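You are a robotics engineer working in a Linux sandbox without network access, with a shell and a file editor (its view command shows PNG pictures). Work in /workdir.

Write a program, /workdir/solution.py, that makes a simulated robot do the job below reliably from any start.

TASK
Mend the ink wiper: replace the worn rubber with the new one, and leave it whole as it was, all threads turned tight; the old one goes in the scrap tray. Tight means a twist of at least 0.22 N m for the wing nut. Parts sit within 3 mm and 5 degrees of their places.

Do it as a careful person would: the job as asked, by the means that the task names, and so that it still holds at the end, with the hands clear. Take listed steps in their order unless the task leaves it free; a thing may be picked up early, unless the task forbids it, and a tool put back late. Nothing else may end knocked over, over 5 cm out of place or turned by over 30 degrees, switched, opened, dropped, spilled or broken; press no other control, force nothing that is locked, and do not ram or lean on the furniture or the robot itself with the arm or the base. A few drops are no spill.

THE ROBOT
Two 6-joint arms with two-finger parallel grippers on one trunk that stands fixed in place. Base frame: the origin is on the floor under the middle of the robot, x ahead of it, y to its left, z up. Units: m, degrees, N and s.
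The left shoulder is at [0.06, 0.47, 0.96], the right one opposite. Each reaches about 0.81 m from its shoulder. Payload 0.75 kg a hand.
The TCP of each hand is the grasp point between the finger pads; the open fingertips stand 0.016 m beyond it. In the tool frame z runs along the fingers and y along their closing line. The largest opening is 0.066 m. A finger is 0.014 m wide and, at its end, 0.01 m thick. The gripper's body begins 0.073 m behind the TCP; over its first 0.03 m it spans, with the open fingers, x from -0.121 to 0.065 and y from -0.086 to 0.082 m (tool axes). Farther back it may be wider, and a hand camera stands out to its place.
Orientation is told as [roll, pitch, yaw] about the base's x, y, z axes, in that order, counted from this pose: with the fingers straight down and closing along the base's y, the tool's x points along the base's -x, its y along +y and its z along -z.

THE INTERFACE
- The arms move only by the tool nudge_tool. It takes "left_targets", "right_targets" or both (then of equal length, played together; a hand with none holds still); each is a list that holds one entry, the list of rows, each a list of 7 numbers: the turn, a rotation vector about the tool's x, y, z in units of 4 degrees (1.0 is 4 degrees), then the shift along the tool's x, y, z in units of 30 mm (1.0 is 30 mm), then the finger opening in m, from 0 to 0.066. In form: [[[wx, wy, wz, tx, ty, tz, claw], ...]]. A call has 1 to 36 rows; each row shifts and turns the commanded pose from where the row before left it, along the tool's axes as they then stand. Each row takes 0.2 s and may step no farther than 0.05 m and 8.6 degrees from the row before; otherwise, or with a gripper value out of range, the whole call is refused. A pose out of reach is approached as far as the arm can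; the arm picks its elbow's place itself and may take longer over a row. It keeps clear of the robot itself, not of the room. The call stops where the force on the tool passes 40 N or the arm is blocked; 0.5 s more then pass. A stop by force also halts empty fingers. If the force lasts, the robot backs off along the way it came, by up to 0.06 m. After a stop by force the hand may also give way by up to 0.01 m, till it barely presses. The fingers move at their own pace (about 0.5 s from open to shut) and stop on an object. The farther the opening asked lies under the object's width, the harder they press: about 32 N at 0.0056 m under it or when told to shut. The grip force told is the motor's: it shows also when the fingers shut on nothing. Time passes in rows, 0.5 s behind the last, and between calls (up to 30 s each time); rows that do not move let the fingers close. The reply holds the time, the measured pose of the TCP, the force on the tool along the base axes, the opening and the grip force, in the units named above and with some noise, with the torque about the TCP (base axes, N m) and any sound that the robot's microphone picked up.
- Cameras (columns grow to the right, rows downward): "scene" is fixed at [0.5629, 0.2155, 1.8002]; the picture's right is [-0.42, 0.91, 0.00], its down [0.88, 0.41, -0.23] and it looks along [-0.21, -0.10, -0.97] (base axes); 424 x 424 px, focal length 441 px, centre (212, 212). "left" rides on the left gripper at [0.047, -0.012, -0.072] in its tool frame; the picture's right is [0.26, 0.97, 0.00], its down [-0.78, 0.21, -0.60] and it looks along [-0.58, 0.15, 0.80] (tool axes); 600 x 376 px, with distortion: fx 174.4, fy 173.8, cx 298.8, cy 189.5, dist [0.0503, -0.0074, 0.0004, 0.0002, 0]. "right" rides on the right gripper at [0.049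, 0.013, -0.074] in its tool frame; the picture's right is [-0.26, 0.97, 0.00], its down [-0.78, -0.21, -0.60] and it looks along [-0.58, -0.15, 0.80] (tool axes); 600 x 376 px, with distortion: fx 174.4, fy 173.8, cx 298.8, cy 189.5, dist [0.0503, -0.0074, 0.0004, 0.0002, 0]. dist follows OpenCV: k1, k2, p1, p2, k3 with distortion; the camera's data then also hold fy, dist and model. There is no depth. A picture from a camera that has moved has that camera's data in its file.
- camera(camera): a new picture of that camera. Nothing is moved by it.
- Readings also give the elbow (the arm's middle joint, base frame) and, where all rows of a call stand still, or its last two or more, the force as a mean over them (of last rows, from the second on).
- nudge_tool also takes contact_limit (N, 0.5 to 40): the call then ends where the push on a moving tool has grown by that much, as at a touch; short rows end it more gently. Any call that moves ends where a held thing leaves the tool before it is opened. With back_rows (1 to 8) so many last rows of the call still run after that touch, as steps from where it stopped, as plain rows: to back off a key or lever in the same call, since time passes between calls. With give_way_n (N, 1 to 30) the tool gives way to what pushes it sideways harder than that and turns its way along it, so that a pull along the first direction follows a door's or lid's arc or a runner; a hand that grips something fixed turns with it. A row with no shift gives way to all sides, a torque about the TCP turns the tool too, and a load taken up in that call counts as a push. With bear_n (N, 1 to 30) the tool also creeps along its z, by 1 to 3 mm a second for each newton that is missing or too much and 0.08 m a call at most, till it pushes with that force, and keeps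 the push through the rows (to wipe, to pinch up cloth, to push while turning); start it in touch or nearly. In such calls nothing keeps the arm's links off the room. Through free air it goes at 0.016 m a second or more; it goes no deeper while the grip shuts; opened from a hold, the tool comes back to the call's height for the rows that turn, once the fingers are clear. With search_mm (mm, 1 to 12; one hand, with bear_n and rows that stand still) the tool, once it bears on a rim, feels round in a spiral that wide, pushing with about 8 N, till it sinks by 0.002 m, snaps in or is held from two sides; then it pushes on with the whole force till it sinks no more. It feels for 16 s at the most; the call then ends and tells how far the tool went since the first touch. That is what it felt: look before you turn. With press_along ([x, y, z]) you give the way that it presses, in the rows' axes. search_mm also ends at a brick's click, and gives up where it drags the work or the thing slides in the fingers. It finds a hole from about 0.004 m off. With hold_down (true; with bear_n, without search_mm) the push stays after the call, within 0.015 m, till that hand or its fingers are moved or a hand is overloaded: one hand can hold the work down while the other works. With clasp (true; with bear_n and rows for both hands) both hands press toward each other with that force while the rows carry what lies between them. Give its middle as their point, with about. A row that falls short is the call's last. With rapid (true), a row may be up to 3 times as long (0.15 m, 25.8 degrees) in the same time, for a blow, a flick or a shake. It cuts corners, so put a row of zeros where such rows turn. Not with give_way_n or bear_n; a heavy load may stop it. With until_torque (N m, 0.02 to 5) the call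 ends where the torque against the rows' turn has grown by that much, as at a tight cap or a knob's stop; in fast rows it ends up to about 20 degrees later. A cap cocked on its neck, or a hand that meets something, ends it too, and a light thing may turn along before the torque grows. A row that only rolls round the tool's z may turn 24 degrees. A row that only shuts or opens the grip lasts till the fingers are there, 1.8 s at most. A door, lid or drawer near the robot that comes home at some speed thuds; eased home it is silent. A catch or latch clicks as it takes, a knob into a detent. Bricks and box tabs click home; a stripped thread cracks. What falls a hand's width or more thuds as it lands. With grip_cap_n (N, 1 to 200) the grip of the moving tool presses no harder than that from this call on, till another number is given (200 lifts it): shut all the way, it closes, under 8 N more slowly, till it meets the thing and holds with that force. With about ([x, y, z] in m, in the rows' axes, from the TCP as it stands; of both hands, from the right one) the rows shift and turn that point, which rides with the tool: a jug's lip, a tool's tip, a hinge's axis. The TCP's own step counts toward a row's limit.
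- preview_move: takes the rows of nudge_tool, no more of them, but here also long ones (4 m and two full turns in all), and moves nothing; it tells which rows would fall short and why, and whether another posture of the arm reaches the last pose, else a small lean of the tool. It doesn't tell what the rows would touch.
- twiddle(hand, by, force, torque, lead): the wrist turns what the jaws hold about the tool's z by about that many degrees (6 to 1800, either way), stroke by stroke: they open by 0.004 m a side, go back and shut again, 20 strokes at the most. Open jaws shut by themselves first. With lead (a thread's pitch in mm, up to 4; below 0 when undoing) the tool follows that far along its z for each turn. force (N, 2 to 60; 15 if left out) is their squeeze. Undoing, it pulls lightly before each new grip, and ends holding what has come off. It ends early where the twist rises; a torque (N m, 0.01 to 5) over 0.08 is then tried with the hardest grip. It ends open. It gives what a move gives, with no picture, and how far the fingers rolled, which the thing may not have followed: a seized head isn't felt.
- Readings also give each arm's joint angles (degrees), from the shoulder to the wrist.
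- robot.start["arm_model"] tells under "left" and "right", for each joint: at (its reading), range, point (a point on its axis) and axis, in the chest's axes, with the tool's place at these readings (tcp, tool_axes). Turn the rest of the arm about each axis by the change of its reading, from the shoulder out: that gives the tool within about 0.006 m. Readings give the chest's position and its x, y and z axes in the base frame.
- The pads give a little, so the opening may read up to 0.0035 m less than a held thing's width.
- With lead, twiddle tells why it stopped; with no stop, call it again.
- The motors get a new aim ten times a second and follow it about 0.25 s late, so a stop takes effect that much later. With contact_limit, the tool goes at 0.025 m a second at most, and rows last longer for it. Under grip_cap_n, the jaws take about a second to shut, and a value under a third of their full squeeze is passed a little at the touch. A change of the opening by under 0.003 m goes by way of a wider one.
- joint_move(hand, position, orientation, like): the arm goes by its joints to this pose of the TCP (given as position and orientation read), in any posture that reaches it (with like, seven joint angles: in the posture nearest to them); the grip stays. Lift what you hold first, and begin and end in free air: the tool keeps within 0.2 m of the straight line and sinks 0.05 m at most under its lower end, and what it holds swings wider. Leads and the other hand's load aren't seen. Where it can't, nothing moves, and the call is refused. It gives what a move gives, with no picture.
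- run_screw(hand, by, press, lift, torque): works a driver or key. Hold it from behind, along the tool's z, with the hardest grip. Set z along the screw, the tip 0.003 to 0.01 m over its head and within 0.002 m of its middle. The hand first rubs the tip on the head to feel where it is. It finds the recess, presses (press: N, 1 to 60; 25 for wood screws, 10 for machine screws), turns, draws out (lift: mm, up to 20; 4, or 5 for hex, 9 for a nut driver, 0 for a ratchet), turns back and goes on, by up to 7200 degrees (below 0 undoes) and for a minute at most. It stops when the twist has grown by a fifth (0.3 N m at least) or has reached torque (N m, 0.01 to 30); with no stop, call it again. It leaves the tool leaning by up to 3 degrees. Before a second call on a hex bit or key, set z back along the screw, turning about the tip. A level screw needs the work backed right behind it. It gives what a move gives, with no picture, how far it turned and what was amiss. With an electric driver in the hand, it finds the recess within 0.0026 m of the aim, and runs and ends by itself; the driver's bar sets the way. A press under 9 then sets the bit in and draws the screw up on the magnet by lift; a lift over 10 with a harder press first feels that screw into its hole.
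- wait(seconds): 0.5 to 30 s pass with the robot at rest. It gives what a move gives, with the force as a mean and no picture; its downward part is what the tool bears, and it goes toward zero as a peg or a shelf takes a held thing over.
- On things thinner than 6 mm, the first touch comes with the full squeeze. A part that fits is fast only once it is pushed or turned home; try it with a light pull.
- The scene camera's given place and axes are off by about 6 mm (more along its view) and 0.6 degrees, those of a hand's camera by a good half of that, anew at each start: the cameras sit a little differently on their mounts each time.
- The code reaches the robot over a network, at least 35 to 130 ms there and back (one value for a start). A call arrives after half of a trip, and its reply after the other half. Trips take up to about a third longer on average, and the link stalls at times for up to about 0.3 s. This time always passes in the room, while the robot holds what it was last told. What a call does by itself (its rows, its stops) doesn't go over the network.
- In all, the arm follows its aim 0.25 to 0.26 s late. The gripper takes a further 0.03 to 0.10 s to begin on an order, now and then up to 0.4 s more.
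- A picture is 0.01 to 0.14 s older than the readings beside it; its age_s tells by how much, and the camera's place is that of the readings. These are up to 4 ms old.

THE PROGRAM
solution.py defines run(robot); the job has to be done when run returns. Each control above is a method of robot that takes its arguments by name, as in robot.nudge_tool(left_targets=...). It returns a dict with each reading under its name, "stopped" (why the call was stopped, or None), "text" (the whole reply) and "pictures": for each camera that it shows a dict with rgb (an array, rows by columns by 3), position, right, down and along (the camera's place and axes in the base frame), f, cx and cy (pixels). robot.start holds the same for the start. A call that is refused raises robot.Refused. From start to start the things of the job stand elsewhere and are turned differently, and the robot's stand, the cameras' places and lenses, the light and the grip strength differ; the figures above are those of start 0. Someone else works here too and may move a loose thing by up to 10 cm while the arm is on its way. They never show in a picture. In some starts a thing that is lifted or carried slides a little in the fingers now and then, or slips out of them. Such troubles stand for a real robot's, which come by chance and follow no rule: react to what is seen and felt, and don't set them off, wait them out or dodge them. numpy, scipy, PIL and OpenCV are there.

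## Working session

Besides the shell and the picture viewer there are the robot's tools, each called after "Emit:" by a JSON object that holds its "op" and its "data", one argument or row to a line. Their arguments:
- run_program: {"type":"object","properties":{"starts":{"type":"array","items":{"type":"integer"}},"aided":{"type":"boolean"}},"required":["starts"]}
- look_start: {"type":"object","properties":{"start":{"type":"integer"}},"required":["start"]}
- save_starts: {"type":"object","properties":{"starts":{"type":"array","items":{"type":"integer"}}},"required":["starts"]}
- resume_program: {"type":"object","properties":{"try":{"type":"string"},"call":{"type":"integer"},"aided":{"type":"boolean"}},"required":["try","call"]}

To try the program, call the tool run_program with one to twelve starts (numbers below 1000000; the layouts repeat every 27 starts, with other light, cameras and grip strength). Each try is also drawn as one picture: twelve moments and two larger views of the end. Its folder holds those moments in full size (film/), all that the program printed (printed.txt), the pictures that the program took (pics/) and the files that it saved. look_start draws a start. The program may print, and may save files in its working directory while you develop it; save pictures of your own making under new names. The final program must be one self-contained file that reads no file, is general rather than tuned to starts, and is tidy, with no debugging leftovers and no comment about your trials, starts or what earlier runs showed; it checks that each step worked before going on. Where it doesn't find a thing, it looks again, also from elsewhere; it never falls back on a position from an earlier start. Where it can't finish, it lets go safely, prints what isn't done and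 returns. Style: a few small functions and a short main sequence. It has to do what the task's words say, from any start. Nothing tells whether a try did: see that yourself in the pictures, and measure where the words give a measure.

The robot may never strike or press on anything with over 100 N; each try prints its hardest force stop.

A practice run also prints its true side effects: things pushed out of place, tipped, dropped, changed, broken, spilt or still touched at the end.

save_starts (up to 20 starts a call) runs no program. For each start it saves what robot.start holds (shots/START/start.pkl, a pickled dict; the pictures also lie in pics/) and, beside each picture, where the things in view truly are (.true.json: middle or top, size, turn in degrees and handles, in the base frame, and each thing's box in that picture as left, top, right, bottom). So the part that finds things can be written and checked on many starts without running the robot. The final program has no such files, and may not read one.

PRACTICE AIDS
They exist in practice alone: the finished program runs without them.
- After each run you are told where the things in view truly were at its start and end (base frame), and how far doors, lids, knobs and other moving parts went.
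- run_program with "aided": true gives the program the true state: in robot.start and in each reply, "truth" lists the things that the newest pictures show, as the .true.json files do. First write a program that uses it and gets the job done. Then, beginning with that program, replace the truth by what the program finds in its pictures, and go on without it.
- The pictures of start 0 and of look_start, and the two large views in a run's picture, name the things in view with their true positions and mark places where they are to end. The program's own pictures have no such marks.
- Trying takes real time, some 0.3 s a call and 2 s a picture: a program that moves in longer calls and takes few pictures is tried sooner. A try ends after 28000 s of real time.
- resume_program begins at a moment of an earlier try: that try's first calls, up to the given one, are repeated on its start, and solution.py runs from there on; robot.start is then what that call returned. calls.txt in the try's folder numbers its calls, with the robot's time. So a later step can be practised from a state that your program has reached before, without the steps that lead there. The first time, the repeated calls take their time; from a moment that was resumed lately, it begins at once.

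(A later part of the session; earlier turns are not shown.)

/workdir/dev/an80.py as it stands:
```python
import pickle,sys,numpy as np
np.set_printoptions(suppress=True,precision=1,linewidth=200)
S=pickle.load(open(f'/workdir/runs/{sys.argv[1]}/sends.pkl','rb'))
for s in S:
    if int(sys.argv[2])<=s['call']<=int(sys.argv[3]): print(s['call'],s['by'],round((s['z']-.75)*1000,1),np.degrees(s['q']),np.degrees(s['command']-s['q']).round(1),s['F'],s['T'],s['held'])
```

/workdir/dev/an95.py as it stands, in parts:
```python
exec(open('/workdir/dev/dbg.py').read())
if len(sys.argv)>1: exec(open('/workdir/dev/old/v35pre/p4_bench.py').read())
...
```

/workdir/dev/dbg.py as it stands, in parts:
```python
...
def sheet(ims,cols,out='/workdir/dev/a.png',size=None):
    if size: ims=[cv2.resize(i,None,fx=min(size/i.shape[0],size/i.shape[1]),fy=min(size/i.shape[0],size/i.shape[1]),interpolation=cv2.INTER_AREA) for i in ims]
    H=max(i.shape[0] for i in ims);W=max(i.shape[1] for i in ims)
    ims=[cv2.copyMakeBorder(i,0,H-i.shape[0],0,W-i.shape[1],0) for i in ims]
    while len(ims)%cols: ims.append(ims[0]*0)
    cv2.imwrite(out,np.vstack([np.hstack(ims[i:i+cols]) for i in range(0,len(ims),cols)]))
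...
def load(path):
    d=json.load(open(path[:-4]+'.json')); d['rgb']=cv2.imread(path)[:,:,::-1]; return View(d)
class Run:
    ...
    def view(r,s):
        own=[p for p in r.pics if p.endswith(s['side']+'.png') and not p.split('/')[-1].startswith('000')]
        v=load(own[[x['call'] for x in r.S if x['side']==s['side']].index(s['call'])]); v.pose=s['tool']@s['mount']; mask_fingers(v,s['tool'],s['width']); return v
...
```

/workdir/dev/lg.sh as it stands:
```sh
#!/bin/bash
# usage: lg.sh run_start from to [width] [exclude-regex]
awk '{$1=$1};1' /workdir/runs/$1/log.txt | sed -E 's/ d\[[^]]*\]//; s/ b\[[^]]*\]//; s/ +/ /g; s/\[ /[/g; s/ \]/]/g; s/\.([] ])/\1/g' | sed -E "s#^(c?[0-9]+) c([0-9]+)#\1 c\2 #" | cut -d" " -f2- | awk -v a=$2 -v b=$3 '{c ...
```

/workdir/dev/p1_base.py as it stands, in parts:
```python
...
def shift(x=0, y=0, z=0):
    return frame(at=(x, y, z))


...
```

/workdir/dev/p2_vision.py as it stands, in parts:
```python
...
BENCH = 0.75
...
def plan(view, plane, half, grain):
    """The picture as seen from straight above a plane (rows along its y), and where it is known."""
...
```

View /workdir/runs/037_start275/film.png

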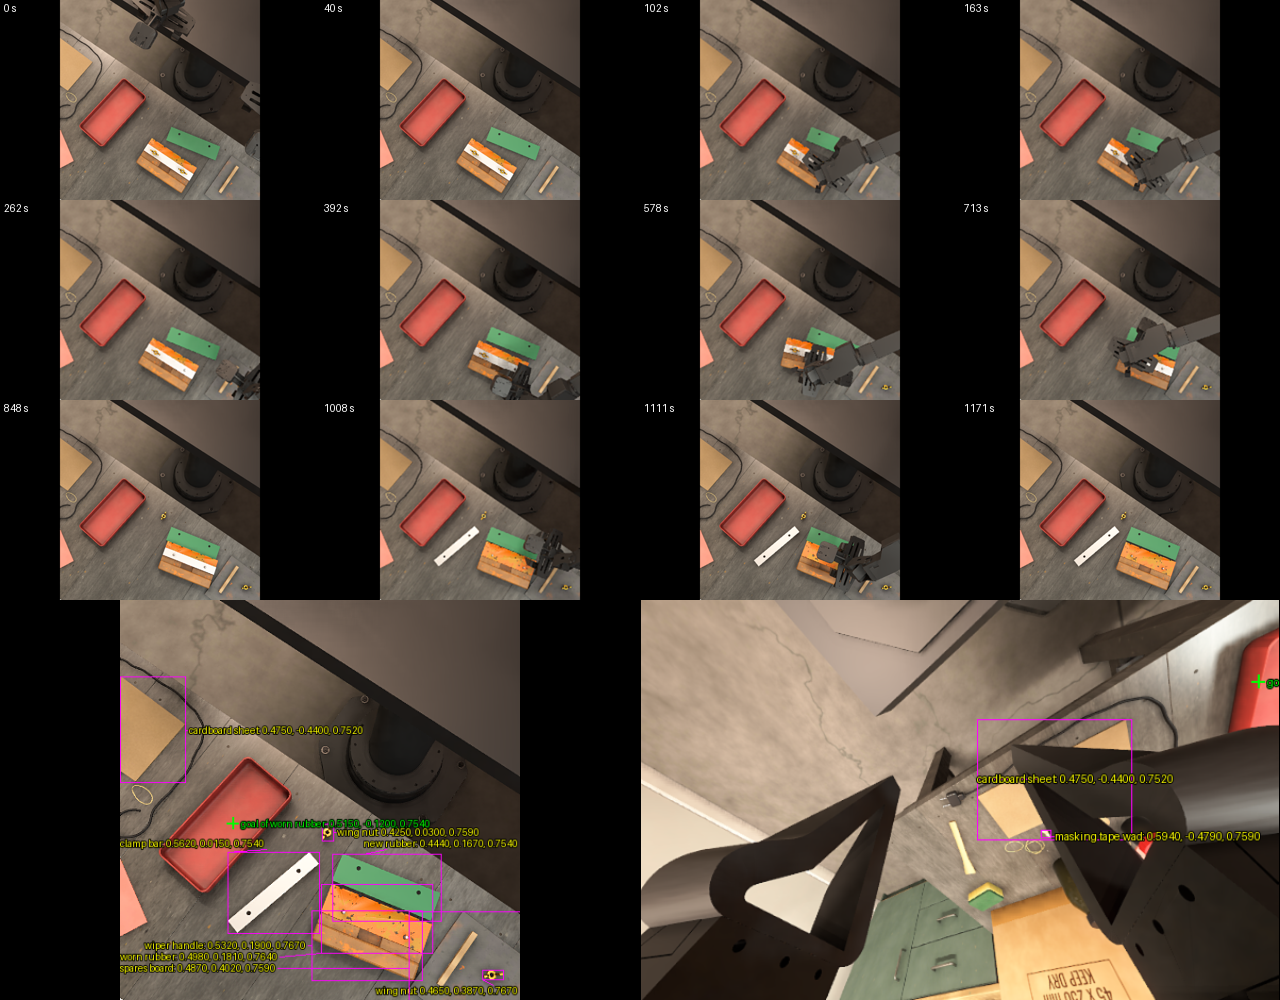

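```bash
cd /workdir/dev; python an80.py 037_start275 252 312 | cut -c1-170; ./lg.sh 037_start275 252 330 150 'survey'
```

```text
252 grip 29.9 [-23.3  55.1  59.4  30.5  52.4 -80.1] [-0.  -1.3 -0.6  0.2 -0.1  0. ] [2.3, -0.5, -0.3] [0.08, 0.08, -0.06] 
253 steer 30.3 [-23.3  55.1  59.2  30.3  52.7 -80.2] [-0.  -3.  -0.5  0.2  0.   0.5] [9.0, -3.7, -5.8] [-0.01, -0.16, 0.1] wiper
254 steer 31.4 [-23.3  55.   59.1  30.1  52.8 -80.1] [-0.  -3.2 -0.4  0.3  0.1  0.7] [10.1, -4.2, -6.8] [-0.01, -0.27, 0.09] wiper
255 steer 32.0 [-23.3  54.8  59.3  29.8  53.3 -79.6] [-0.1 -3.3 -0.5  0.5 -0.1  0.4] [2.6, -0.6, -7.9] [0.01, -0.16, 0.07] wiper
256 steer 35.6 [-23.4  54.6  59.   29.7  53.3 -79.3] [-0.2 -3.4 -0.3  0.5 -0.8  0.3] [3.9, -1.3, -8.5] [0.07, 0.04, -0.03] wiper
257 steer 42.2 [-23.4  53.9  59.1  29.7  53.2 -79.3] [-0.2 -3.1 -0.4  0.4  0.3  0.7] [11.0, -3.6, -9.1] [0.02, -0.2, 0.05] wiper
259 go 44.0 [-19.1  45.6  75.9  35.4  45.4 -84.3] [-0.1 -3.2  0.1  0.5 -0.2  0.6] [11.5, -3.8, -7.1] [0.13, 0.0, -0.1] wiper
260 go 46.0 [-19.1  45.6  75.4  35.4  47.2 -83.9] [-0.1 -1.8 -0.8  0.3 -0.3  0.7] [-4.3, 1.8, -5.2] [0.04, -0.27, 0.13] wiper
261 steer 46.9 [-18.8  45.6  75.4  36.1  47.2 -84.8] [ 0.1 -1.3 -0.6  0.7  0.2  0.3] [0.8, -0.9, -3.5] [0.15, -0.17, -0.03] wiper
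262 steer 48.2 [-18.6  45.6  75.5  37.1  47.9 -85.4] [ 0.1 -1.  -0.5  0.8  0.   0.4] [-2.6, 0.4, -3.0] [0.13, -0.28, 0.04] wiper
263 steer 49.7 [-18.4  45.6  75.5  38.3  47.9 -85.7] [ 0.2 -0.6 -0.4  0.8  0.2 -0.2] [0.1, -0.8, -1.2] [0.17, -0.1, -0.05] wiper
264 steer 47.6 [-17.9  45.9  75.6  39.9  48.2 -87.2] [ 0.  -0.6 -0.4  0.4  0.3  0.4] [-1.2, 0.4, -1.8] [0.17, -0.28, 0.03] wiper
265 steer 46.5 [-17.7  46.2  75.6  40.9  48.8 -88.7] [ 0.1 -0.6 -0.2  0.6 -0.   0.5] [0.9, -0.4, -1.4] [0.14, -0.12, -0.04] wiper
266 steer 43.7 [-17.3  46.6  75.6  41.8  48.8 -89.2] [-0.  -0.7 -0.2  0.9 -0.4  0.2] [-2.3, 0.8, -1.3] [0.15, -0.11, -0.08] wiper
267 steer 41.7 [-17.2  47.1  75.6  43.2  48.6 -90.1] [ 0.  -0.8 -0.2  0.6 -0.2  0.3] [0.3, 0.5, -1.2] [0.17, -0.03, -0.09] wiper
268 steer 41.3 [-17.   47.2  75.6  44.1  49.  -91.3] [ 0.1 -0.6 -0.3  0.9  0.1  0.3] [0.1, 0.5, -1.9] [0.17, -0.22, 0.07] wiper
269 steer 39.9 [-16.8  47.5  75.7  45.3  49.2 -91.8] [ 0.1 -0.6 -0.3  1.   0.1 -0.1] [-3.7, 1.1, 0.1] [0.27, -0.27, 0.03] wiper
270 steer 39.1 [-16.5  47.9  75.6  46.7  49.4 -92.9] [ 0.1 -0.6 -0.3  0.7  0.1  0. ] [-4.4, 0.5, 1.1] [0.4, -0.21, 0.14] wiper
271 steer 39.2 [-16.3  48.   75.6  47.6  49.6 -93.4] [ 0.3 -0.4 -0.4  1.1  0.4 -0.6] [-4.4, 1.5, 1.2] [0.37, -0.2, 0.16] wiper
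272 steer 37.5 [-15.9  48.4  75.7  49.4  50.4 -95.5] [ 0.1 -0.5 -0.7  0.5  0.2  0.7] [-7.5, 0.9, 1.3] [0.39, -0.29, 0.04] wiper
273 steer 35.3 [-15.8  48.9  75.6  50.3  50.5 -96.2] [ 0.4 -0.6 -0.7  0.8  0.1 -0.1] [-7.9, 1.8, 1.8] [0.39, -0.11, 0.09] wiper
274 steer 34.8 [-15.4  49.4  75.2  51.5  51.2 -96.7] [ 0.3 -0.7 -0.4  0.9 -0.2 -0.4] [-8.7, 2.1, 1.9] [0.4, -0.2, 0.15] wiper
275 steer 34.5 [-15.1  49.6  75.3  52.9  51.5 -97.9] [ 0.3 -0.5 -0.8  0.6  0.6  0. ] [-6.7, 1.4, 1.3] [0.44, -0.24, 0.06] wiper
276 steer 34.7 [-14.7  50.   74.9  53.9  52.4 -98.9] [ 0.3 -0.5 -0.5  0.8  0.3  0. ] [-3.7, 1.1, 1.6] [0.45, -0.21, 0.14] wiper
277 steer 35.2 [-14.4  50.4  74.6  54.8  53.4 -99.6] [ 0.2 -0.5 -0.5  1.   0.   0.2] [-7.9, 0.3, 1.2] [0.46, -0.2, 0.05] wiper
278 steer 36.4 [ -13.9   50.7   74.4   56.3   53.9 -100.4] [ 0.1 -0.4 -0.6  0.6  0.5  0.5] [-2.8, 0.5, 2.9] [0.4, -0.27, 0.04] wiper
279 steer 36.6 [ -13.9   50.6   74.5   56.    54.5 -100.3] [ 0.1 -2.4 -0.1  0.7  0.   0.6] [1.2, -1.6, -4.1] [0.25, -0.28, 0.12] wiper
280 steer 36.5 [ -13.9   50.6   74.4   56.    54.3 -100. ] [-0.2 -2.9  0.   0.5 -0.4  0.5] [6.1, -2.5, -6.8] [0.12, -0.02, -0.1] wiper
281 steer 37.7 [-14.1  50.4  74.5  55.7  53.8 -99.9] [-0.1 -3.1  0.1  0.5  0.   0.5] [11.7, -3.7, -9.5] [0.02, 0.01, -0.09] wiper
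282 steer 41.3 [-14.1  49.9  74.7  55.5  54.  -99.9] [ 0.2 -3.1 -0.   0.5  0.3  0.8] [9.0, -2.9, -9.5] [0.12, -0.2, 0.12] wiper
283 steer 45.5 [-14.   49.3  74.9  55.2  54.1 -99.7] [ 0.1 -3.  -0.2  0.5 -0.2  0.9] [8.2, -2.6, -9.7] [0.0, -0.08, -0.05] wiper
284 steer 49.6 [-14.1  48.9  74.8  54.9  54.  -99. ] [-0.1 -3.   0.1  0.6 -0.1  0.4] [10.6, -2.8, -8.3] [-0.02, -0.02, -0.1] wiper
285 steer 54.1 [-14.1  47.9  75.7  54.7  54.5 -98.5] [-0.1 -2.5 -0.8  0.5  0.3  0.6] [0.5, 0.2, -7.7] [0.11, -0.23, 0.13] wiper
286 steer 57.8 [-14.2  47.6  75.3  54.5  53.6 -99.2] [-0.3 -2.9 -0.3  0.5 -0.1  0.3] [8.9, -1.7, -8.5] [0.03, 0.04, -0.05] wiper
287 steer 61.0 [-14.3  47.2  75.4  54.1  53.9 -98.3] [-0.1 -2.8 -0.3  0.7  0.7  0.7] [9.5, -3.3, -8.5] [0.06, -0.24, 0.13] wiper
288 go 86.5 [-14.3  45.1  74.8  54.3  56.1 -95.9] [-0.1 -3.2 -0.4  0.8 -0.2  0.5] [1.7, -0.6, -8.5] [0.13, -0.22, 0.09] wiper
289 press 267.9 [-16.  -30.6 126.5   3.2  85.9  -6.9] [-0.1 -0.6 -0.7  0.  -0.1  0. ] [1.2, -0.2, -1.6] [-0.05, 0.0, -0.01] 
290 grip 267.8 [-16.  -30.5 126.5   3.2  85.8  -6.9] [-0.1 -0.7 -0.7  0.  -0.1 -0. ] [2.6, -0.9, -0.6] [-0.05, -0.01, 0.0] 
291 go 86.0 [-20.1  41.9  73.9  32.5  50.5 -77.8] [-0.1 -3.  -0.2  0.4 -0.3  0.6] [7.4, -2.7, -8.1] [0.06, -0.09, 0.02] wiper
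292 go 50.6 [-20.1  45.3  75.2  35.   46.3 -81.7] [-0.1 -0.7 -0.4  0.5 -0.5  0.3] [-1.8, 1.3, -1.6] [0.02, -0.05, -0.01] wiper
293 steer 49.2 [-19.9  45.4  75.5  36.1  46.2 -82.7] [ 0.3 -0.5 -0.4  0.6  0.4  0.4] [0.5, 0.2, -1.6] [0.16, -0.11, -0.04] wiper
294 steer 43.5 [-19.5  45.9  75.8  37.1  46.6 -83.8] [ 0.2 -0.7 -0.6  0.7  0.   0.3] [-4.9, 1.5, -2.2] [0.13, -0.24, 0.04] wiper
295 steer 43.9 [-19.3  46.1  75.7  38.3  45.4 -85.2] [ 0.1 -0.6 -0.4  0.7 -0.1  0.4] [0.9, -0.7, -1.0] [0.15, 0.0, -0.1] wiper
296 steer 41.0 [-19.1  46.5  75.8  39.4  46.  -85.6] [ 0.1 -0.6 -0.4  0.9  0.2  0. ] [-1.6, 1.8, -2.0] [0.12, -0.29, 0.04] wiper
297 steer 39.7 [-18.9  46.8  75.8  40.8  45.8 -87.2] [ 0.1 -0.6 -0.4  0.7 -0.1  0.5] [1.1, 0.0, -0.3] [0.15, 0.01, -0.1] wiper
298 steer 37.5 [-18.6  47.2  75.9  42.3  46.3 -88. ] [ 0.1 -0.7 -0.5  0.4 -0.   0.2] [-4.5, 1.3, -1.0] [0.04, -0.28, 0.09] wiper
299 steer 36.5 [-18.3  47.4  75.8  43.2  46.4 -89.2] [ 0.1 -0.6 -0.5  0.9  0.  -0. ] [-6.0, 2.4, 0.3] [0.04, -0.25, 0.02] wiper
300 steer 34.9 [-18.   47.8  75.9  44.7  46.7 -90.2] [-0.  -0.6 -0.6  0.6  0.1  0.3] [-5.5, 1.1, 0.3] [0.04, -0.31, 0.09] wiper
301 steer 33.6 [-17.9  48.2  75.8  46.   46.9 -91.5] [ 0.1 -0.6 -0.6  0.7  0.   0.3] [-2.0, 0.9, -0.4] [0.14, 0.01, -0.17] wiper
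302 steer 32.5 [-17.5  48.4  75.9  46.8  47.3 -92.1] [ 0.2 -0.5 -0.8  1.1  0.1 -0.2] [-7.3, 1.5, -0.8] [0.05, -0.3, 0.09] wiper
303 steer 30.8 [-17.3  48.9  75.7  48.3  47.3 -93.3] [ 0.1 -0.6 -0.8  0.9 -0.2  0.2] [-5.0, 2.1, -2.5] [0.1, -0.01, -0.16] wiper
304 steer 29.0 [-16.9  49.3  75.7  49.7  47.7 -94.3] [ 0.  -0.7 -1.   0.8  0.3  0.1] [-6.6, 1.6, -1.6] [0.19, -0.26, 0.07] wiper
305 steer 29.8 [-16.7  49.4  75.6  50.8  48.2 -95.5] [ 0.1 -0.4 -0.9  1.   0.2 -0. ] [-7.2, 2.3, 1.4] [0.4, -0.16, 0.07] wiper
306 steer 30.3 [-16.2  49.8  75.4  52.5  48.9 -96.7] [-0.1 -0.4 -0.8  0.6  0.1  0.5] [-8.1, 2.4, 2.3] [0.44, -0.23, 0.06] wiper
307 steer 30.2 [-15.8  50.3  74.9  53.7  50.1 -97.6] [-0.  -0.6 -0.5  0.7  0.1  0.3] [-8.1, 1.9, 2.1] [0.46, -0.2, 0.07] wiper
308 steer 31.1 [-15.4  50.6  74.6  54.5  51.1 -98.1] [-0.  -0.5 -0.5  1.1  0.2  0.2] [-5.7, 2.2, 0.7] [0.32, -0.26, 0.01] wiper
309 steer 31.9 [-15.   51.1  73.9  55.3  52.3 -98. ] [-0.1 -0.6 -0.3  1.5 -0.1 -0.1] [-9.0, 2.9, 1.7] [0.44, -0.22, 0.04] wiper
310 steer 33.8 [-14.5  51.3  73.8  56.9  53.3 -98.7] [-0.3 -0.5 -0.5  1.1  0.3  0.3] [-4.8, 2.0, 0.4] [0.39, -0.25, 0.05] wiper
311 steer 34.5 [-14.1  51.7  73.5  58.   54.4 -99.6] [-0.2 -0.5 -0.5  1.   0.3  0.3] [-6.8, 1.9, 1.2] [0.49, -0.25, -0.01] wiper
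312 steer 34.8 [-14.1  51.8  73.5  58.1  55.1 -99.5] [-0.2 -2.5  0.   0.7  0.1  0.6] [9.9, -3.5, -6.6] [0.22, -0.16, -0.04] wiper
c252  closed w29.7 [-15.6 45.9 29.9]
c257  creep 29.9>42.2 of 39.9 [-1.6 0.6 0.1] tilt0.4
c258  regard [0.6 0.3 -0.1 0.3 0 0.2] s0.77 n113 k4 rel [0.1 1.8 11.7 0.8 0.3 -0] true
c259  lay left
c278  TROUBLE something holds the left hand back
c278  free_hands
c287  creep 36.4>61.0 of 60.4 [-0.4 0.5 0.3] tilt1.3
c290  lay left
c311  TROUBLE something holds the left hand back
c311  free_hands
c321  creep 34.5>59.2 of 58.5 [-0.2 0.3 0.4] tilt1.3
c324  lay left
```

```bash
cd /workdir/dev; cat > an98.py <<'P'
exec(open('/workdir/dev/dbg.py').read())
ims=[]
v=load('/workdir/runs/036_start318/pics/006_scene.png')
def top(v):
    im=np.clip(plan(v,shift(.5,.35,BENCH),(.32,.5),.002)[0][:,:,::-1],0,255).astype(np.uint8).copy()
    return np.ascontiguousarray(np.rot90(im[::-1],1))
ims.append(top(v))
for r,c in (('037_start275',222),('037_start306',250),('037_start306',517),('037_start304',None),('037_start329',None)):
    R=Run(r); ss=[s for s in R.S if s['side']=='left']; s=max(ss,key=lambda s:s['tool'][1,3]+s['tool'][2,3]) if c is None else min(ss,key=lambda s:abs(s['call']-c))
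    im=top(R.view(s)); cv2.putText(im,f"{r} {s['call']} {s['tool'][:3,3].round(2)}",(5,20),0,.5,(0,255,255),1); ims.append(im)
for im in ims:
    for y in (.5,.6,.7): cv2.line(im,(int((.85-y)/.002),300),(int((.85-y)/.002),320),(0,255,0),1)
sheet(ims,3)
P
python an98.py
```

```text
(no output)
```

View /workdir/dev/a.png

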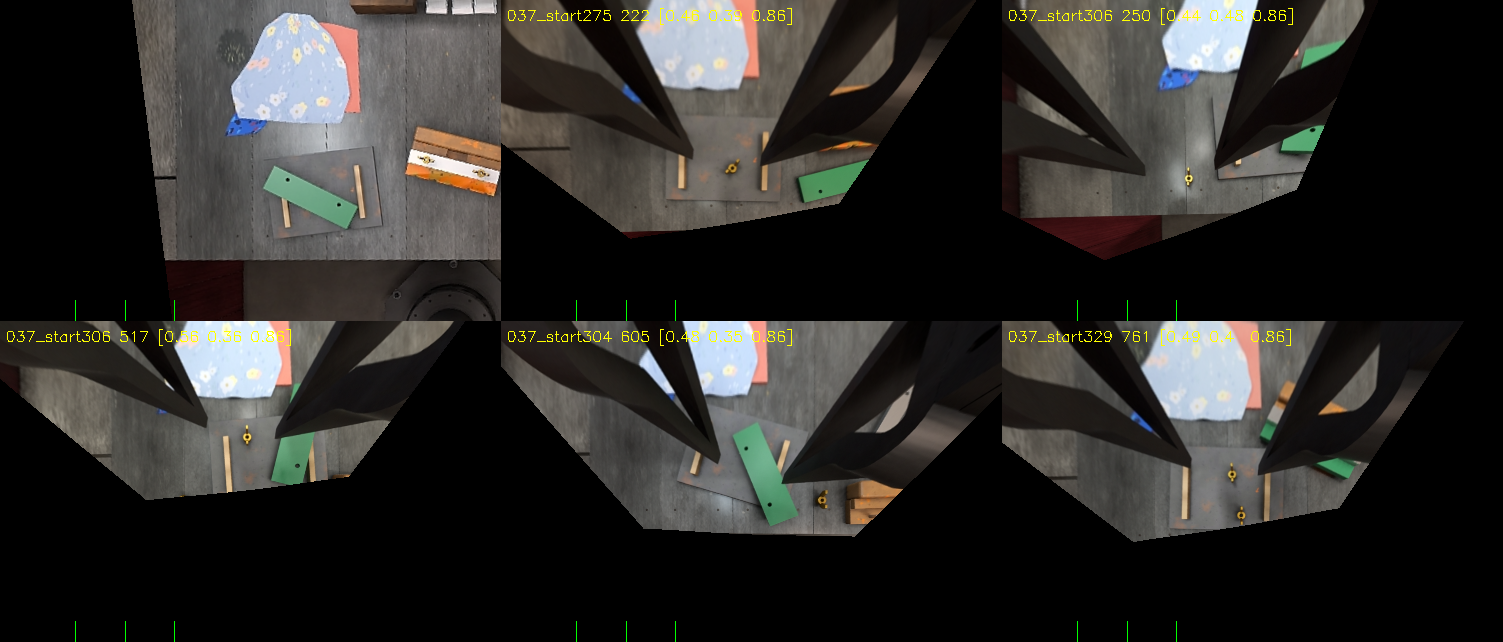

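```bash
cd /workdir/dev; wc -l p*.py; cat p1_base.py p3_arm.py
```

```text
    92 p1_base.py
   287 p2_vision.py
    57 p2b_fingers.py
    87 p2c_nut.py
   307 p3_arm.py
   261 p4_bench.py
   223 p5_plan.py
   260 p6_job.py
   153 p7_nuts.py
   157 p8_main.py
    60 plansim.py
    73 plansim2.py
  2017 total
"""Mend the ink wiper: nuts off, bar off, worn rubber to the tray, new rubber on, bar on, nuts tight."""
from collections import namedtuple
from itertools import product

import cv2
import numpy as np
from scipy.ndimage import map_coordinates, median
from scipy.spatial.transform import Rotation

# ---------------------------------------------------------------- frames


def frame(rot=np.eye(3), at=(0, 0, 0)):
    T = np.eye(4)
    T[:3, :3], T[:3, 3] = rot, at
    return T


def shift(x=0, y=0, z=0):
    return frame(at=(x, y, z))


def turn(axes, degrees):
    return frame(Rotation.from_euler(axes, degrees, degrees=True).as_matrix())


def twist(v):
    return frame(Rotation.from_rotvec(v[3:]).as_matrix(), v[:3])


def rotvec(T):
    return Rotation.from_matrix(T[:3, :3]).as_rotvec()


def inv(T):
    return frame(T[:3, :3].T, -T[:3, :3].T @ T[:3, 3])


def apply(T, points):
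    return np.asarray(points) @ T[:3, :3].T + T[:3, 3]


def unit(v):
    return v / np.maximum(np.linalg.norm(v, axis=-1, keepdims=True), 1e-12)


def heading(T):
    return np.degrees(np.arctan2(T[1, 0], T[0, 0]))


def gap(A, B):
    return np.linalg.norm(A[:3, 3] - B[:3, 3])


def angle(A, B):
    return np.degrees(np.linalg.norm(rotvec(inv(A) @ B)))


def slant(A, B):
    """The angle between the z axes of two poses."""
    return np.degrees(np.arccos(np.clip(A[:3, 2] @ B[:3, 2], -1, 1)))


def near(A, B, distance, degrees):
    return gap(A, B) < distance and angle(A, B) < degrees


def wrap(degrees):
    return (degrees + 180) % 360 - 180


def flat(T, height):
    """The level pose at this height that lies under or over a pose."""
    return shift(*T[:2, 3], height) @ turn('z', heading(T))


def blend(A, B, part):
    return frame(A[:3, :3] @ Rotation.from_rotvec(part * rotvec(inv(A) @ B)).as_matrix(),
                 A[:3, 3] + part * (B[:3, 3] - A[:3, 3]))


DOWN = frame(np.diag([-1.0, 1.0, -1.0]))


class Trouble(Exception):
    """A step could not be done."""


class NoWay(Trouble):
    """There is no room or reach for a move."""


# ---------------------------------------------------------------- the arms

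OPEN = .066
JOINTS = [0, 1, 3, 4, 5, 6]
NIMBLE = [0, 4, 5]  # the joints with little play: base, wrist pitch and roll
PLAY = np.radians([.1, .7, .3, .1, .2, .15])  # how far a command must lead each joint before it moves
STIFFNESS = np.array([43, 265, 227, 10, 37, 10])  # N m per radian
HANG = np.array([0, 10.5, 5.5, 0, 0, 0])  # each joint hangs under its command as if the tool bore so many N
WRIST, TIP = .2, .016  # from the wrist to the TCP, and on to the fingertips
SPAN, REACH = .606, .59  # from the shoulder to the wrist: stretched out, and as far as is used
LEVER = .615  # how far out from its shoulder an arm can lift the wiper
ROLL = 166
KEEP_OUT = ((.09, .255), (WRIST, .232))  # for the hand's body and the wrist: how far behind the TCP, and the least x
FRICTION, TOUCH = 3, 7.5  # N: what the joints' friction reads as, and the reading that means a touch
CRUISE = BENCH + .085


class Arm:
    """One arm with its camera: kinematics, latest readings, and moves that take up the play of the joints."""

    def __init__(self, robot, side):
        self.robot, self.side = robot, side
        model = robot.start['arm_model'][side]
        chest = frame(np.transpose(robot.start['chest axes']), robot.start['chest position'])
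        self.tool = chest @ frame(Rotation.from_matrix(np.transpose(model['tool_axes'])).as_matrix(), model['tcp'])
        axes = unit(np.array(model['axis'])[JOINTS] @ chest[:3, :3].T)
        self.signs = np.where([1, 0, 0, 0, 0, 1], np.sign(axes[:, 2]), 1)  # base and roll count anticlockwise
        self.axes, self.zero = axes * self.signs[:, None], np.radians(model['at'])[JOINTS] * self.signs
        self.points = apply(chest, np.array(model['point'])[JOINTS])
        self.axes[5], self.points[5] = -self.tool[:3, 2], self.tool[:3, 3]  # so that its rows are pure rolls
        self.shoulder = self.points[1]
        self.skew, self.offset = np.eye(3), np.zeros(3)  # from the pose as read to the true one
        self.bias = np.zeros(6)  # how much more each joint has lately been found to hang
        self.opening, self.adrift = OPEN, True
        self.held, self.hold = None, None  # what the fingers hold, and its pose in the tool frame
        self.snags = []  # poses at which the present step has gone wrong
        self.note(robot.start)
        self.command = self.q + self.sag(self.q)
        self.mount = inv(self.pose) @ View(robot.start['pictures'][side]).pose

    def forward(self, q):
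        """The tool's pose as read at these joint angles, and its Jacobian."""
        T, lines = np.eye(4), []
        for point, axis, change in zip(self.points, self.axes, q - self.zero):
            lines.append((apply(T, point), T[:3, :3] @ axis))
            T = T @ shift(*point) @ twist(np.r_[0, 0, 0, axis * change]) @ shift(*-point)
        T = T @ self.tool
        points, axes = np.swapaxes(lines, 0, 1)
        return T, np.c_[np.cross(axes, T[:3, 3] - points), axes].T

    def solve(self, pose, q):
        """The joint angles for a true pose, found from q on."""
        read = frame(self.skew.T @ pose[:3, :3], pose[:3, 3] - self.offset)
        for _ in range(40):
            T, jacobian = self.forward(q)
            miss = np.r_[read[:3, 3] - T[:3, 3], rotvec(read @ inv(T))]
            if np.abs(miss).max() < 1e-5:
                return q
            step = np.linalg.solve(jacobian.T @ jacobian + 1e-6 * np.eye(6), jacobian.T @ miss)
            q = q + step * min(1, .3 / np.abs(step).max())
        raise Trouble(f'the {self.side} arm cannot reach {pose[:3, 3].round(2)}')

    def wrist(self, poses):
        """From the shoulder to the wrist, for true poses of the tool."""
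        return poses[..., :3, 3] - self.offset - WRIST * poses[..., :3, 2] @ self.skew - self.shoulder

    def forearm(self, poses):
        """The forearm's direction in the tool's axes, and the distance from the shoulder to the wrist."""
        wrist = self.wrist(poses)
        length = np.linalg.norm(wrist, axis=-1, keepdims=True)
        dip = np.arccos(np.minimum(length / SPAN, 1)) - np.arcsin(wrist[..., 2:] / length)
        way = np.concatenate([unit(wrist[..., :2]) * np.cos(dip), -np.sin(dip)], -1) @ self.skew.T
        return (way[..., None] * poses[..., :3, :3]).sum(-2), length[..., 0]

    def roll_for(self, poses):
        """About what the last joint reads at these poses; at 0 the camera is on the shoulder's side."""
        way = self.forearm(poses)[0]
        return np.degrees(np.arctan2(-way[..., 1], -way[..., 0]))

    def rolled(self, pose, roll):
        return pose @ turn('z', self.roll_for(pose) - roll)

    def room(self, poses):
        """How much nearer to the robot's trunk the hand could come."""
        x, lean = poses[..., 0, 3] - self.offset[0], poses[..., :3, 2] @ self.skew[:, 0]
        return np.min([x - behind * lean - least for behind, least in KEEP_OUT], 0)

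    def overhang(self, poses):
        """How far, in x and y, the wiper must be drawn in from these poses of the tool before it can be lifted."""
        out = (poses[..., :3, 3] - self.offset - self.shoulder)[..., :2]
        excess = np.linalg.norm(out, axis=-1, keepdims=True) - LEVER
        return unit(out) * (excess + .01) * (excess > 0)

    def effort(self, poses):
        """0 at poses where the arm works with ease, more near its limits, and infinite where it should not go."""
        (way, length), roll, room = self.forearm(shift(z=.03) @ poses), np.abs(self.roll_for(poses)), self.room(poses)
        effort = np.interp(length, (.56, .581, REACH), (0, .85, 3))
        effort = effort + np.maximum(roll - 130, 0) / 60 + np.maximum(.03 - room, 0) * 40
        for snag in self.snags:
            distance = np.linalg.norm(poses[..., :2, 3] - snag[:2, 3], axis=-1)
            effort = effort + .3 * (distance < .05) + ((distance < .012) & (poses[..., :3, 0] @ snag[:3, 0] > .97))
        return np.where((length < REACH) & (way[..., 2] < .94) & (roll < ROLL) & (room > 0), effort, np.inf)

    def toward(self, pose, height):
        """The pose at this height over another, drawn in or out as far as the arm's reach asks."""
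        pose = shift(max(-self.room(pose), 0), 0, height - pose[2, 3]) @ pose
        wrist = self.wrist(pose)
        excess = np.linalg.norm(wrist[:2]) - np.sqrt((REACH + .006) ** 2 - wrist[2] ** 2)
        return shift(*-unit(wrist[:2]) * max(excess, 0)) @ pose

    @property
    def aside(self):
        return shift(.26, .52 * np.sign(self.shoulder[1]), 1.02) @ turn('z', 20 * np.sign(self.shoulder[1])) @ DOWN

    @property
    def stowed(self):
        return gap(self.pose, self.aside) < .05

    @property
    def pose(self):
        return frame(self.skew @ self.read[:3, :3], self.read[:3, 3] + self.offset)

    @property
    def load(self):
        return self.held.weight if self.held else 0

    @property
    def push(self):
        return self.reply[self.side + '_wrist_force'][2] + self.load

    @property
    def roll(self):
        return np.degrees(self.q[5])

    def anchor(self, seen, known):
        """Correct the readings so that a thing seen at one pose comes to lie at the other."""
        true = known @ inv(seen) @ self.pose
        self.skew, self.offset = true[:3, :3] @ self.read[:3, :3].T, true[:3, 3] - self.read[:3, 3]

    def level(self, seen):
        """Correct the readings' tilt and height by a thing that lies flat on the bench, and give its pose by them."""
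        tool, tilt = shift(*self.pose[:3, 3]), frame((flat(seen, 0) @ inv(seen))[:3, :3])
        known = flat(tool @ tilt @ inv(tool) @ seen, BENCH)
        self.anchor(seen, known)
        return known

    def sag(self, q, push=0):
        """How far the command must lead the joints to carry the arm and its load, and to push down with this force."""
        return self.forward(q)[1][2] * (HANG + self.load - push) / STIFFNESS + self.bias

    def note(self, reply):
        self.reply, side = reply, self.side
        self.read = shift(*reply[side + '_position']) @ turn('xyz', reply[side + '_orientation']) @ DOWN
        self.width = reply[side + '_width']
        self.q = self.solve(self.pose, np.radians(reply[side + '_joint angles'])[JOINTS] * self.signs)

    def split(self, start, end):
        """The commands from one to another, in as few steps as the rows allow."""
        A, B, change = self.forward(start)[0], self.forward(end)[0], np.degrees(np.abs(end - start))
        count = max(gap(A, B) / .048, max(angle(A, B), change[5]) / (8.2 if change[:5].any() else 23))
        return np.linspace(start, end, int(count) + 2)[1:]

    def send(self, commands, opening=None, **options):
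        """Play a chain of joint commands; tell whether a torque limit ended it."""
        self.opening = self.opening if opening is None else opening
        commands = np.array(commands)
        commands[:, 5] = np.clip(commands[:, 5], -3, 3)
        commands = np.vstack([self.split(a, b) for a, b in zip([self.command, *commands], commands)])
        aims = [self.forward(q)[0] for q in [self.command, *commands]]
        steps = [inv(a) @ b for a, b in zip(aims, aims[1:])]
        rows = [[*(np.degrees(rotvec(s)) / 4).tolist(), *(s[:3, 3] / .03).tolist(), float(self.opening)] for s in steps]
        before = self.q
        for first in range(0, len(rows), 36):
            self.note(self.robot.nudge_tool(**{self.side + '_targets': [rows[first:first + 36]]}, **options))
            self.command = commands[first:first + 36][-1]
            if stopped := self.reply['stopped']:
                self.command, self.adrift = self.q, True
                if 'until_torque' not in options:
                    raise Trouble(f'the {self.side} arm was stopped: {stopped}')
                return True
        if self.push < (FRICTION + TOUCH) / 2 and (not self.held.mounted if self.held else self.opening):
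            self.learn(before, commands)
        return False

    def learn(self, q, commands):
        """Compare where a free move from q should have left the joints with where it has."""
        for aim in commands - self.sag(self.q):
            q = np.clip(q, aim - PLAY, aim + PLAY)
        self.bias[1:3] = np.clip(self.bias + .3 * np.clip(q - self.q, -.017, .017), -.02, .02)[1:3]

    def stow(self):
        """Go aside, and there set the command outright: at the start and after a stop it is only roughly known."""
        if self.pose[2, 3] < CRUISE + .02:
            self.go(self.toward(self.pose, CRUISE + .04), pace=.02)
        self.go(self.aside, pace=.04)
        command = self.solve(self.aside, self.q)
        read = self.forward(command)[0]
        rpy = Rotation.from_matrix((read @ inv(DOWN))[:3, :3]).as_euler('xyz', degrees=True)
        self.note(self.robot.joint_move(hand=self.side, position=read[:3, 3].tolist(), orientation=rpy.tolist(),
                                        like=self.reply[self.side + '_joint angles']))
        self.command, self.adrift, self.bias = command, False, np.zeros(6)

    def go(self, target, opening=None, pace=.03):
        """Move in a straight line, rolling the wrist the way that its range allows."""
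        first = self.pose
        roll = self.roll + wrap(self.roll_for(first) - self.roll) - self.roll_for(target)
        last = target @ turn('z', -roll)
        count = int(max(gap(first, last) / pace, angle(first, last) / 6, (angle(first, last) + abs(roll)) / 7.5)) + 1
        q, lead, commands = self.q, np.clip(self.command - self.q - self.sag(self.q), -PLAY, PLAY), []
        for part in np.arange(1, count + 1) / count:
            before, q = q, self.solve(blend(first, last, part) @ turn('z', part * roll), q)
            q[5] = np.clip(q[5], -3, 3)
            lead = np.clip(lead + 4 * (q - before), -PLAY, PLAY)
            commands.append(q + lead + self.sag(q))
        self.send([(self.command + commands[0]) / 2, *commands, commands[-1]], opening)

    def travel(self, target, opening=None, height=CRUISE):
        """Go to a pose by way of a height that clears everything on the bench."""
        if gap(self.pose, shift(*target[:2, 3], self.pose[2, 3])) > .01 or angle(self.pose, target) > 10:
            if self.pose[2, 3] < height - .008:
                self.go(self.toward(self.pose, height), pace=.02)
            if target[2, 3] < height - .008:
                self.go(self.toward(target, height), opening)
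        self.go(target, opening)

    def aim(self, goal):
        """The tool's pose that puts what it holds at a level goal, leaning as it does now."""
        held = self.pose @ self.hold
        return goal @ inv(flat(held, held[2, 3])) @ self.pose

    def miss(self, target):
        """How far the tool is off a pose, in x, y and heading."""
        return np.r_[target[:2, 3] - self.pose[:2, 3], rotvec(target @ inv(self.pose))[2]]

    def steer(self, target, rise=0):
        """One small step: the stiff joints make the rise, and the nimble ones bring the tool over the target."""
        jacobian, sag = self.forward(self.q)[1], self.sag(self.q)
        step = np.linalg.solve(jacobian, [0, 0, rise, 0, 0, 0])
        step[NIMBLE] += np.linalg.solve(jacobian[np.ix_([0, 1, 5], NIMBLE)], self.miss(target))
        way = np.where(step < 0, -1, 1)
        lead = (self.command - self.q - sag) * way
        lead = np.where(np.isin(range(6), NIMBLE), np.clip(lead, -2 * PLAY, 2 * PLAY), lead if rise else 0)
        lead = np.maximum(lead, np.minimum(lead + 5 * np.abs(step), PLAY))
        self.send([self.q + step + lead * way + sag])

    def centre(self, target, within=.0004):
        for _ in range(4):
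            if (np.abs(self.miss(target)) < (within, within, 15 * within)).all():
                break
            self.steer(target)

    def creep(self, target, pace=.003):
        """Rise or sink to a pose in small steps; tell whether the tool came down on something before it."""
        way, lost = np.sign(target[2, 3] - self.pose[2, 3]), 0
        while (left := (target[2, 3] - self.pose[2, 3]) * way) > .0007:
            before, step = self.pose[2, 3], np.clip(left, .0015, pace)
            self.steer(target, step * way)
            lost = max(0, lost + step - 1.5 * (self.pose[2, 3] - before) * way)
            if way < 0 and self.push > (TOUCH if lost > .002 else TOUCH + FRICTION):
                return True
            if lost > (.02 if way > 0 else .035):
                raise Trouble(f'something holds the {self.side} hand back')
        return False

    def alight(self, target, within=.0004):
        """Get to a pose closely from just over it; tell whether the tool was held up well short of it."""
        for _ in range(3):
            if abs(target[2, 3] - self.pose[2, 3]) > .0015 and self.creep(target):
                return self.pose[2, 3] > target[2, 3] + .004
            self.centre(target, within)
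        return False

    def press(self, force):
        """Press down with this force from where the tool stands, or with none let it rest there."""
        self.send([self.q + self.sag(self.q, force and force + FRICTION)] * (2 if force else 1))

    def grip(self, opening):
        """Take all push off the tool, then shut or open the fingers."""
        self.held = None
        self.press(0)
        self.send([self.command], opening)

    def spin(self, roll, opening, pace=22, **options):
        """Set the fingers, then roll the last joint to this angle; tell whether a torque limit ended that."""
        rolls = np.linspace(self.command[5], np.radians(roll), int(abs(roll - self.roll) / (pace - 1)) + 2)
        return self.send([np.r_[self.command[:5], r] for r in rolls], opening, **options)

    def face(self, target, opening):
        """Roll the last joint till the tool is turned like this pose."""
        self.spin(self.roll + self.roll_for(target) - self.roll_for(self.pose), opening)

    def look(self):
        view = View(self.robot.camera(camera=self.side)['pictures'][self.side])
        view.pose = self.pose @ self.mount
        mask_fingers(view, self.pose, self.width)
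        return view

    def calibrate(self):
        """Find where the camera sits, by the fingers at three openings."""
        shots = []
        for opening in (.025, .045, OPEN):
            self.send([self.command] * 2, opening)
            shots.append((self.look(), self.width))
            shots[-1][0].clear[:] = 1
        mount, share = find_mount(shots, self.mount)
        if share > .6:
            self.mount = mount
```

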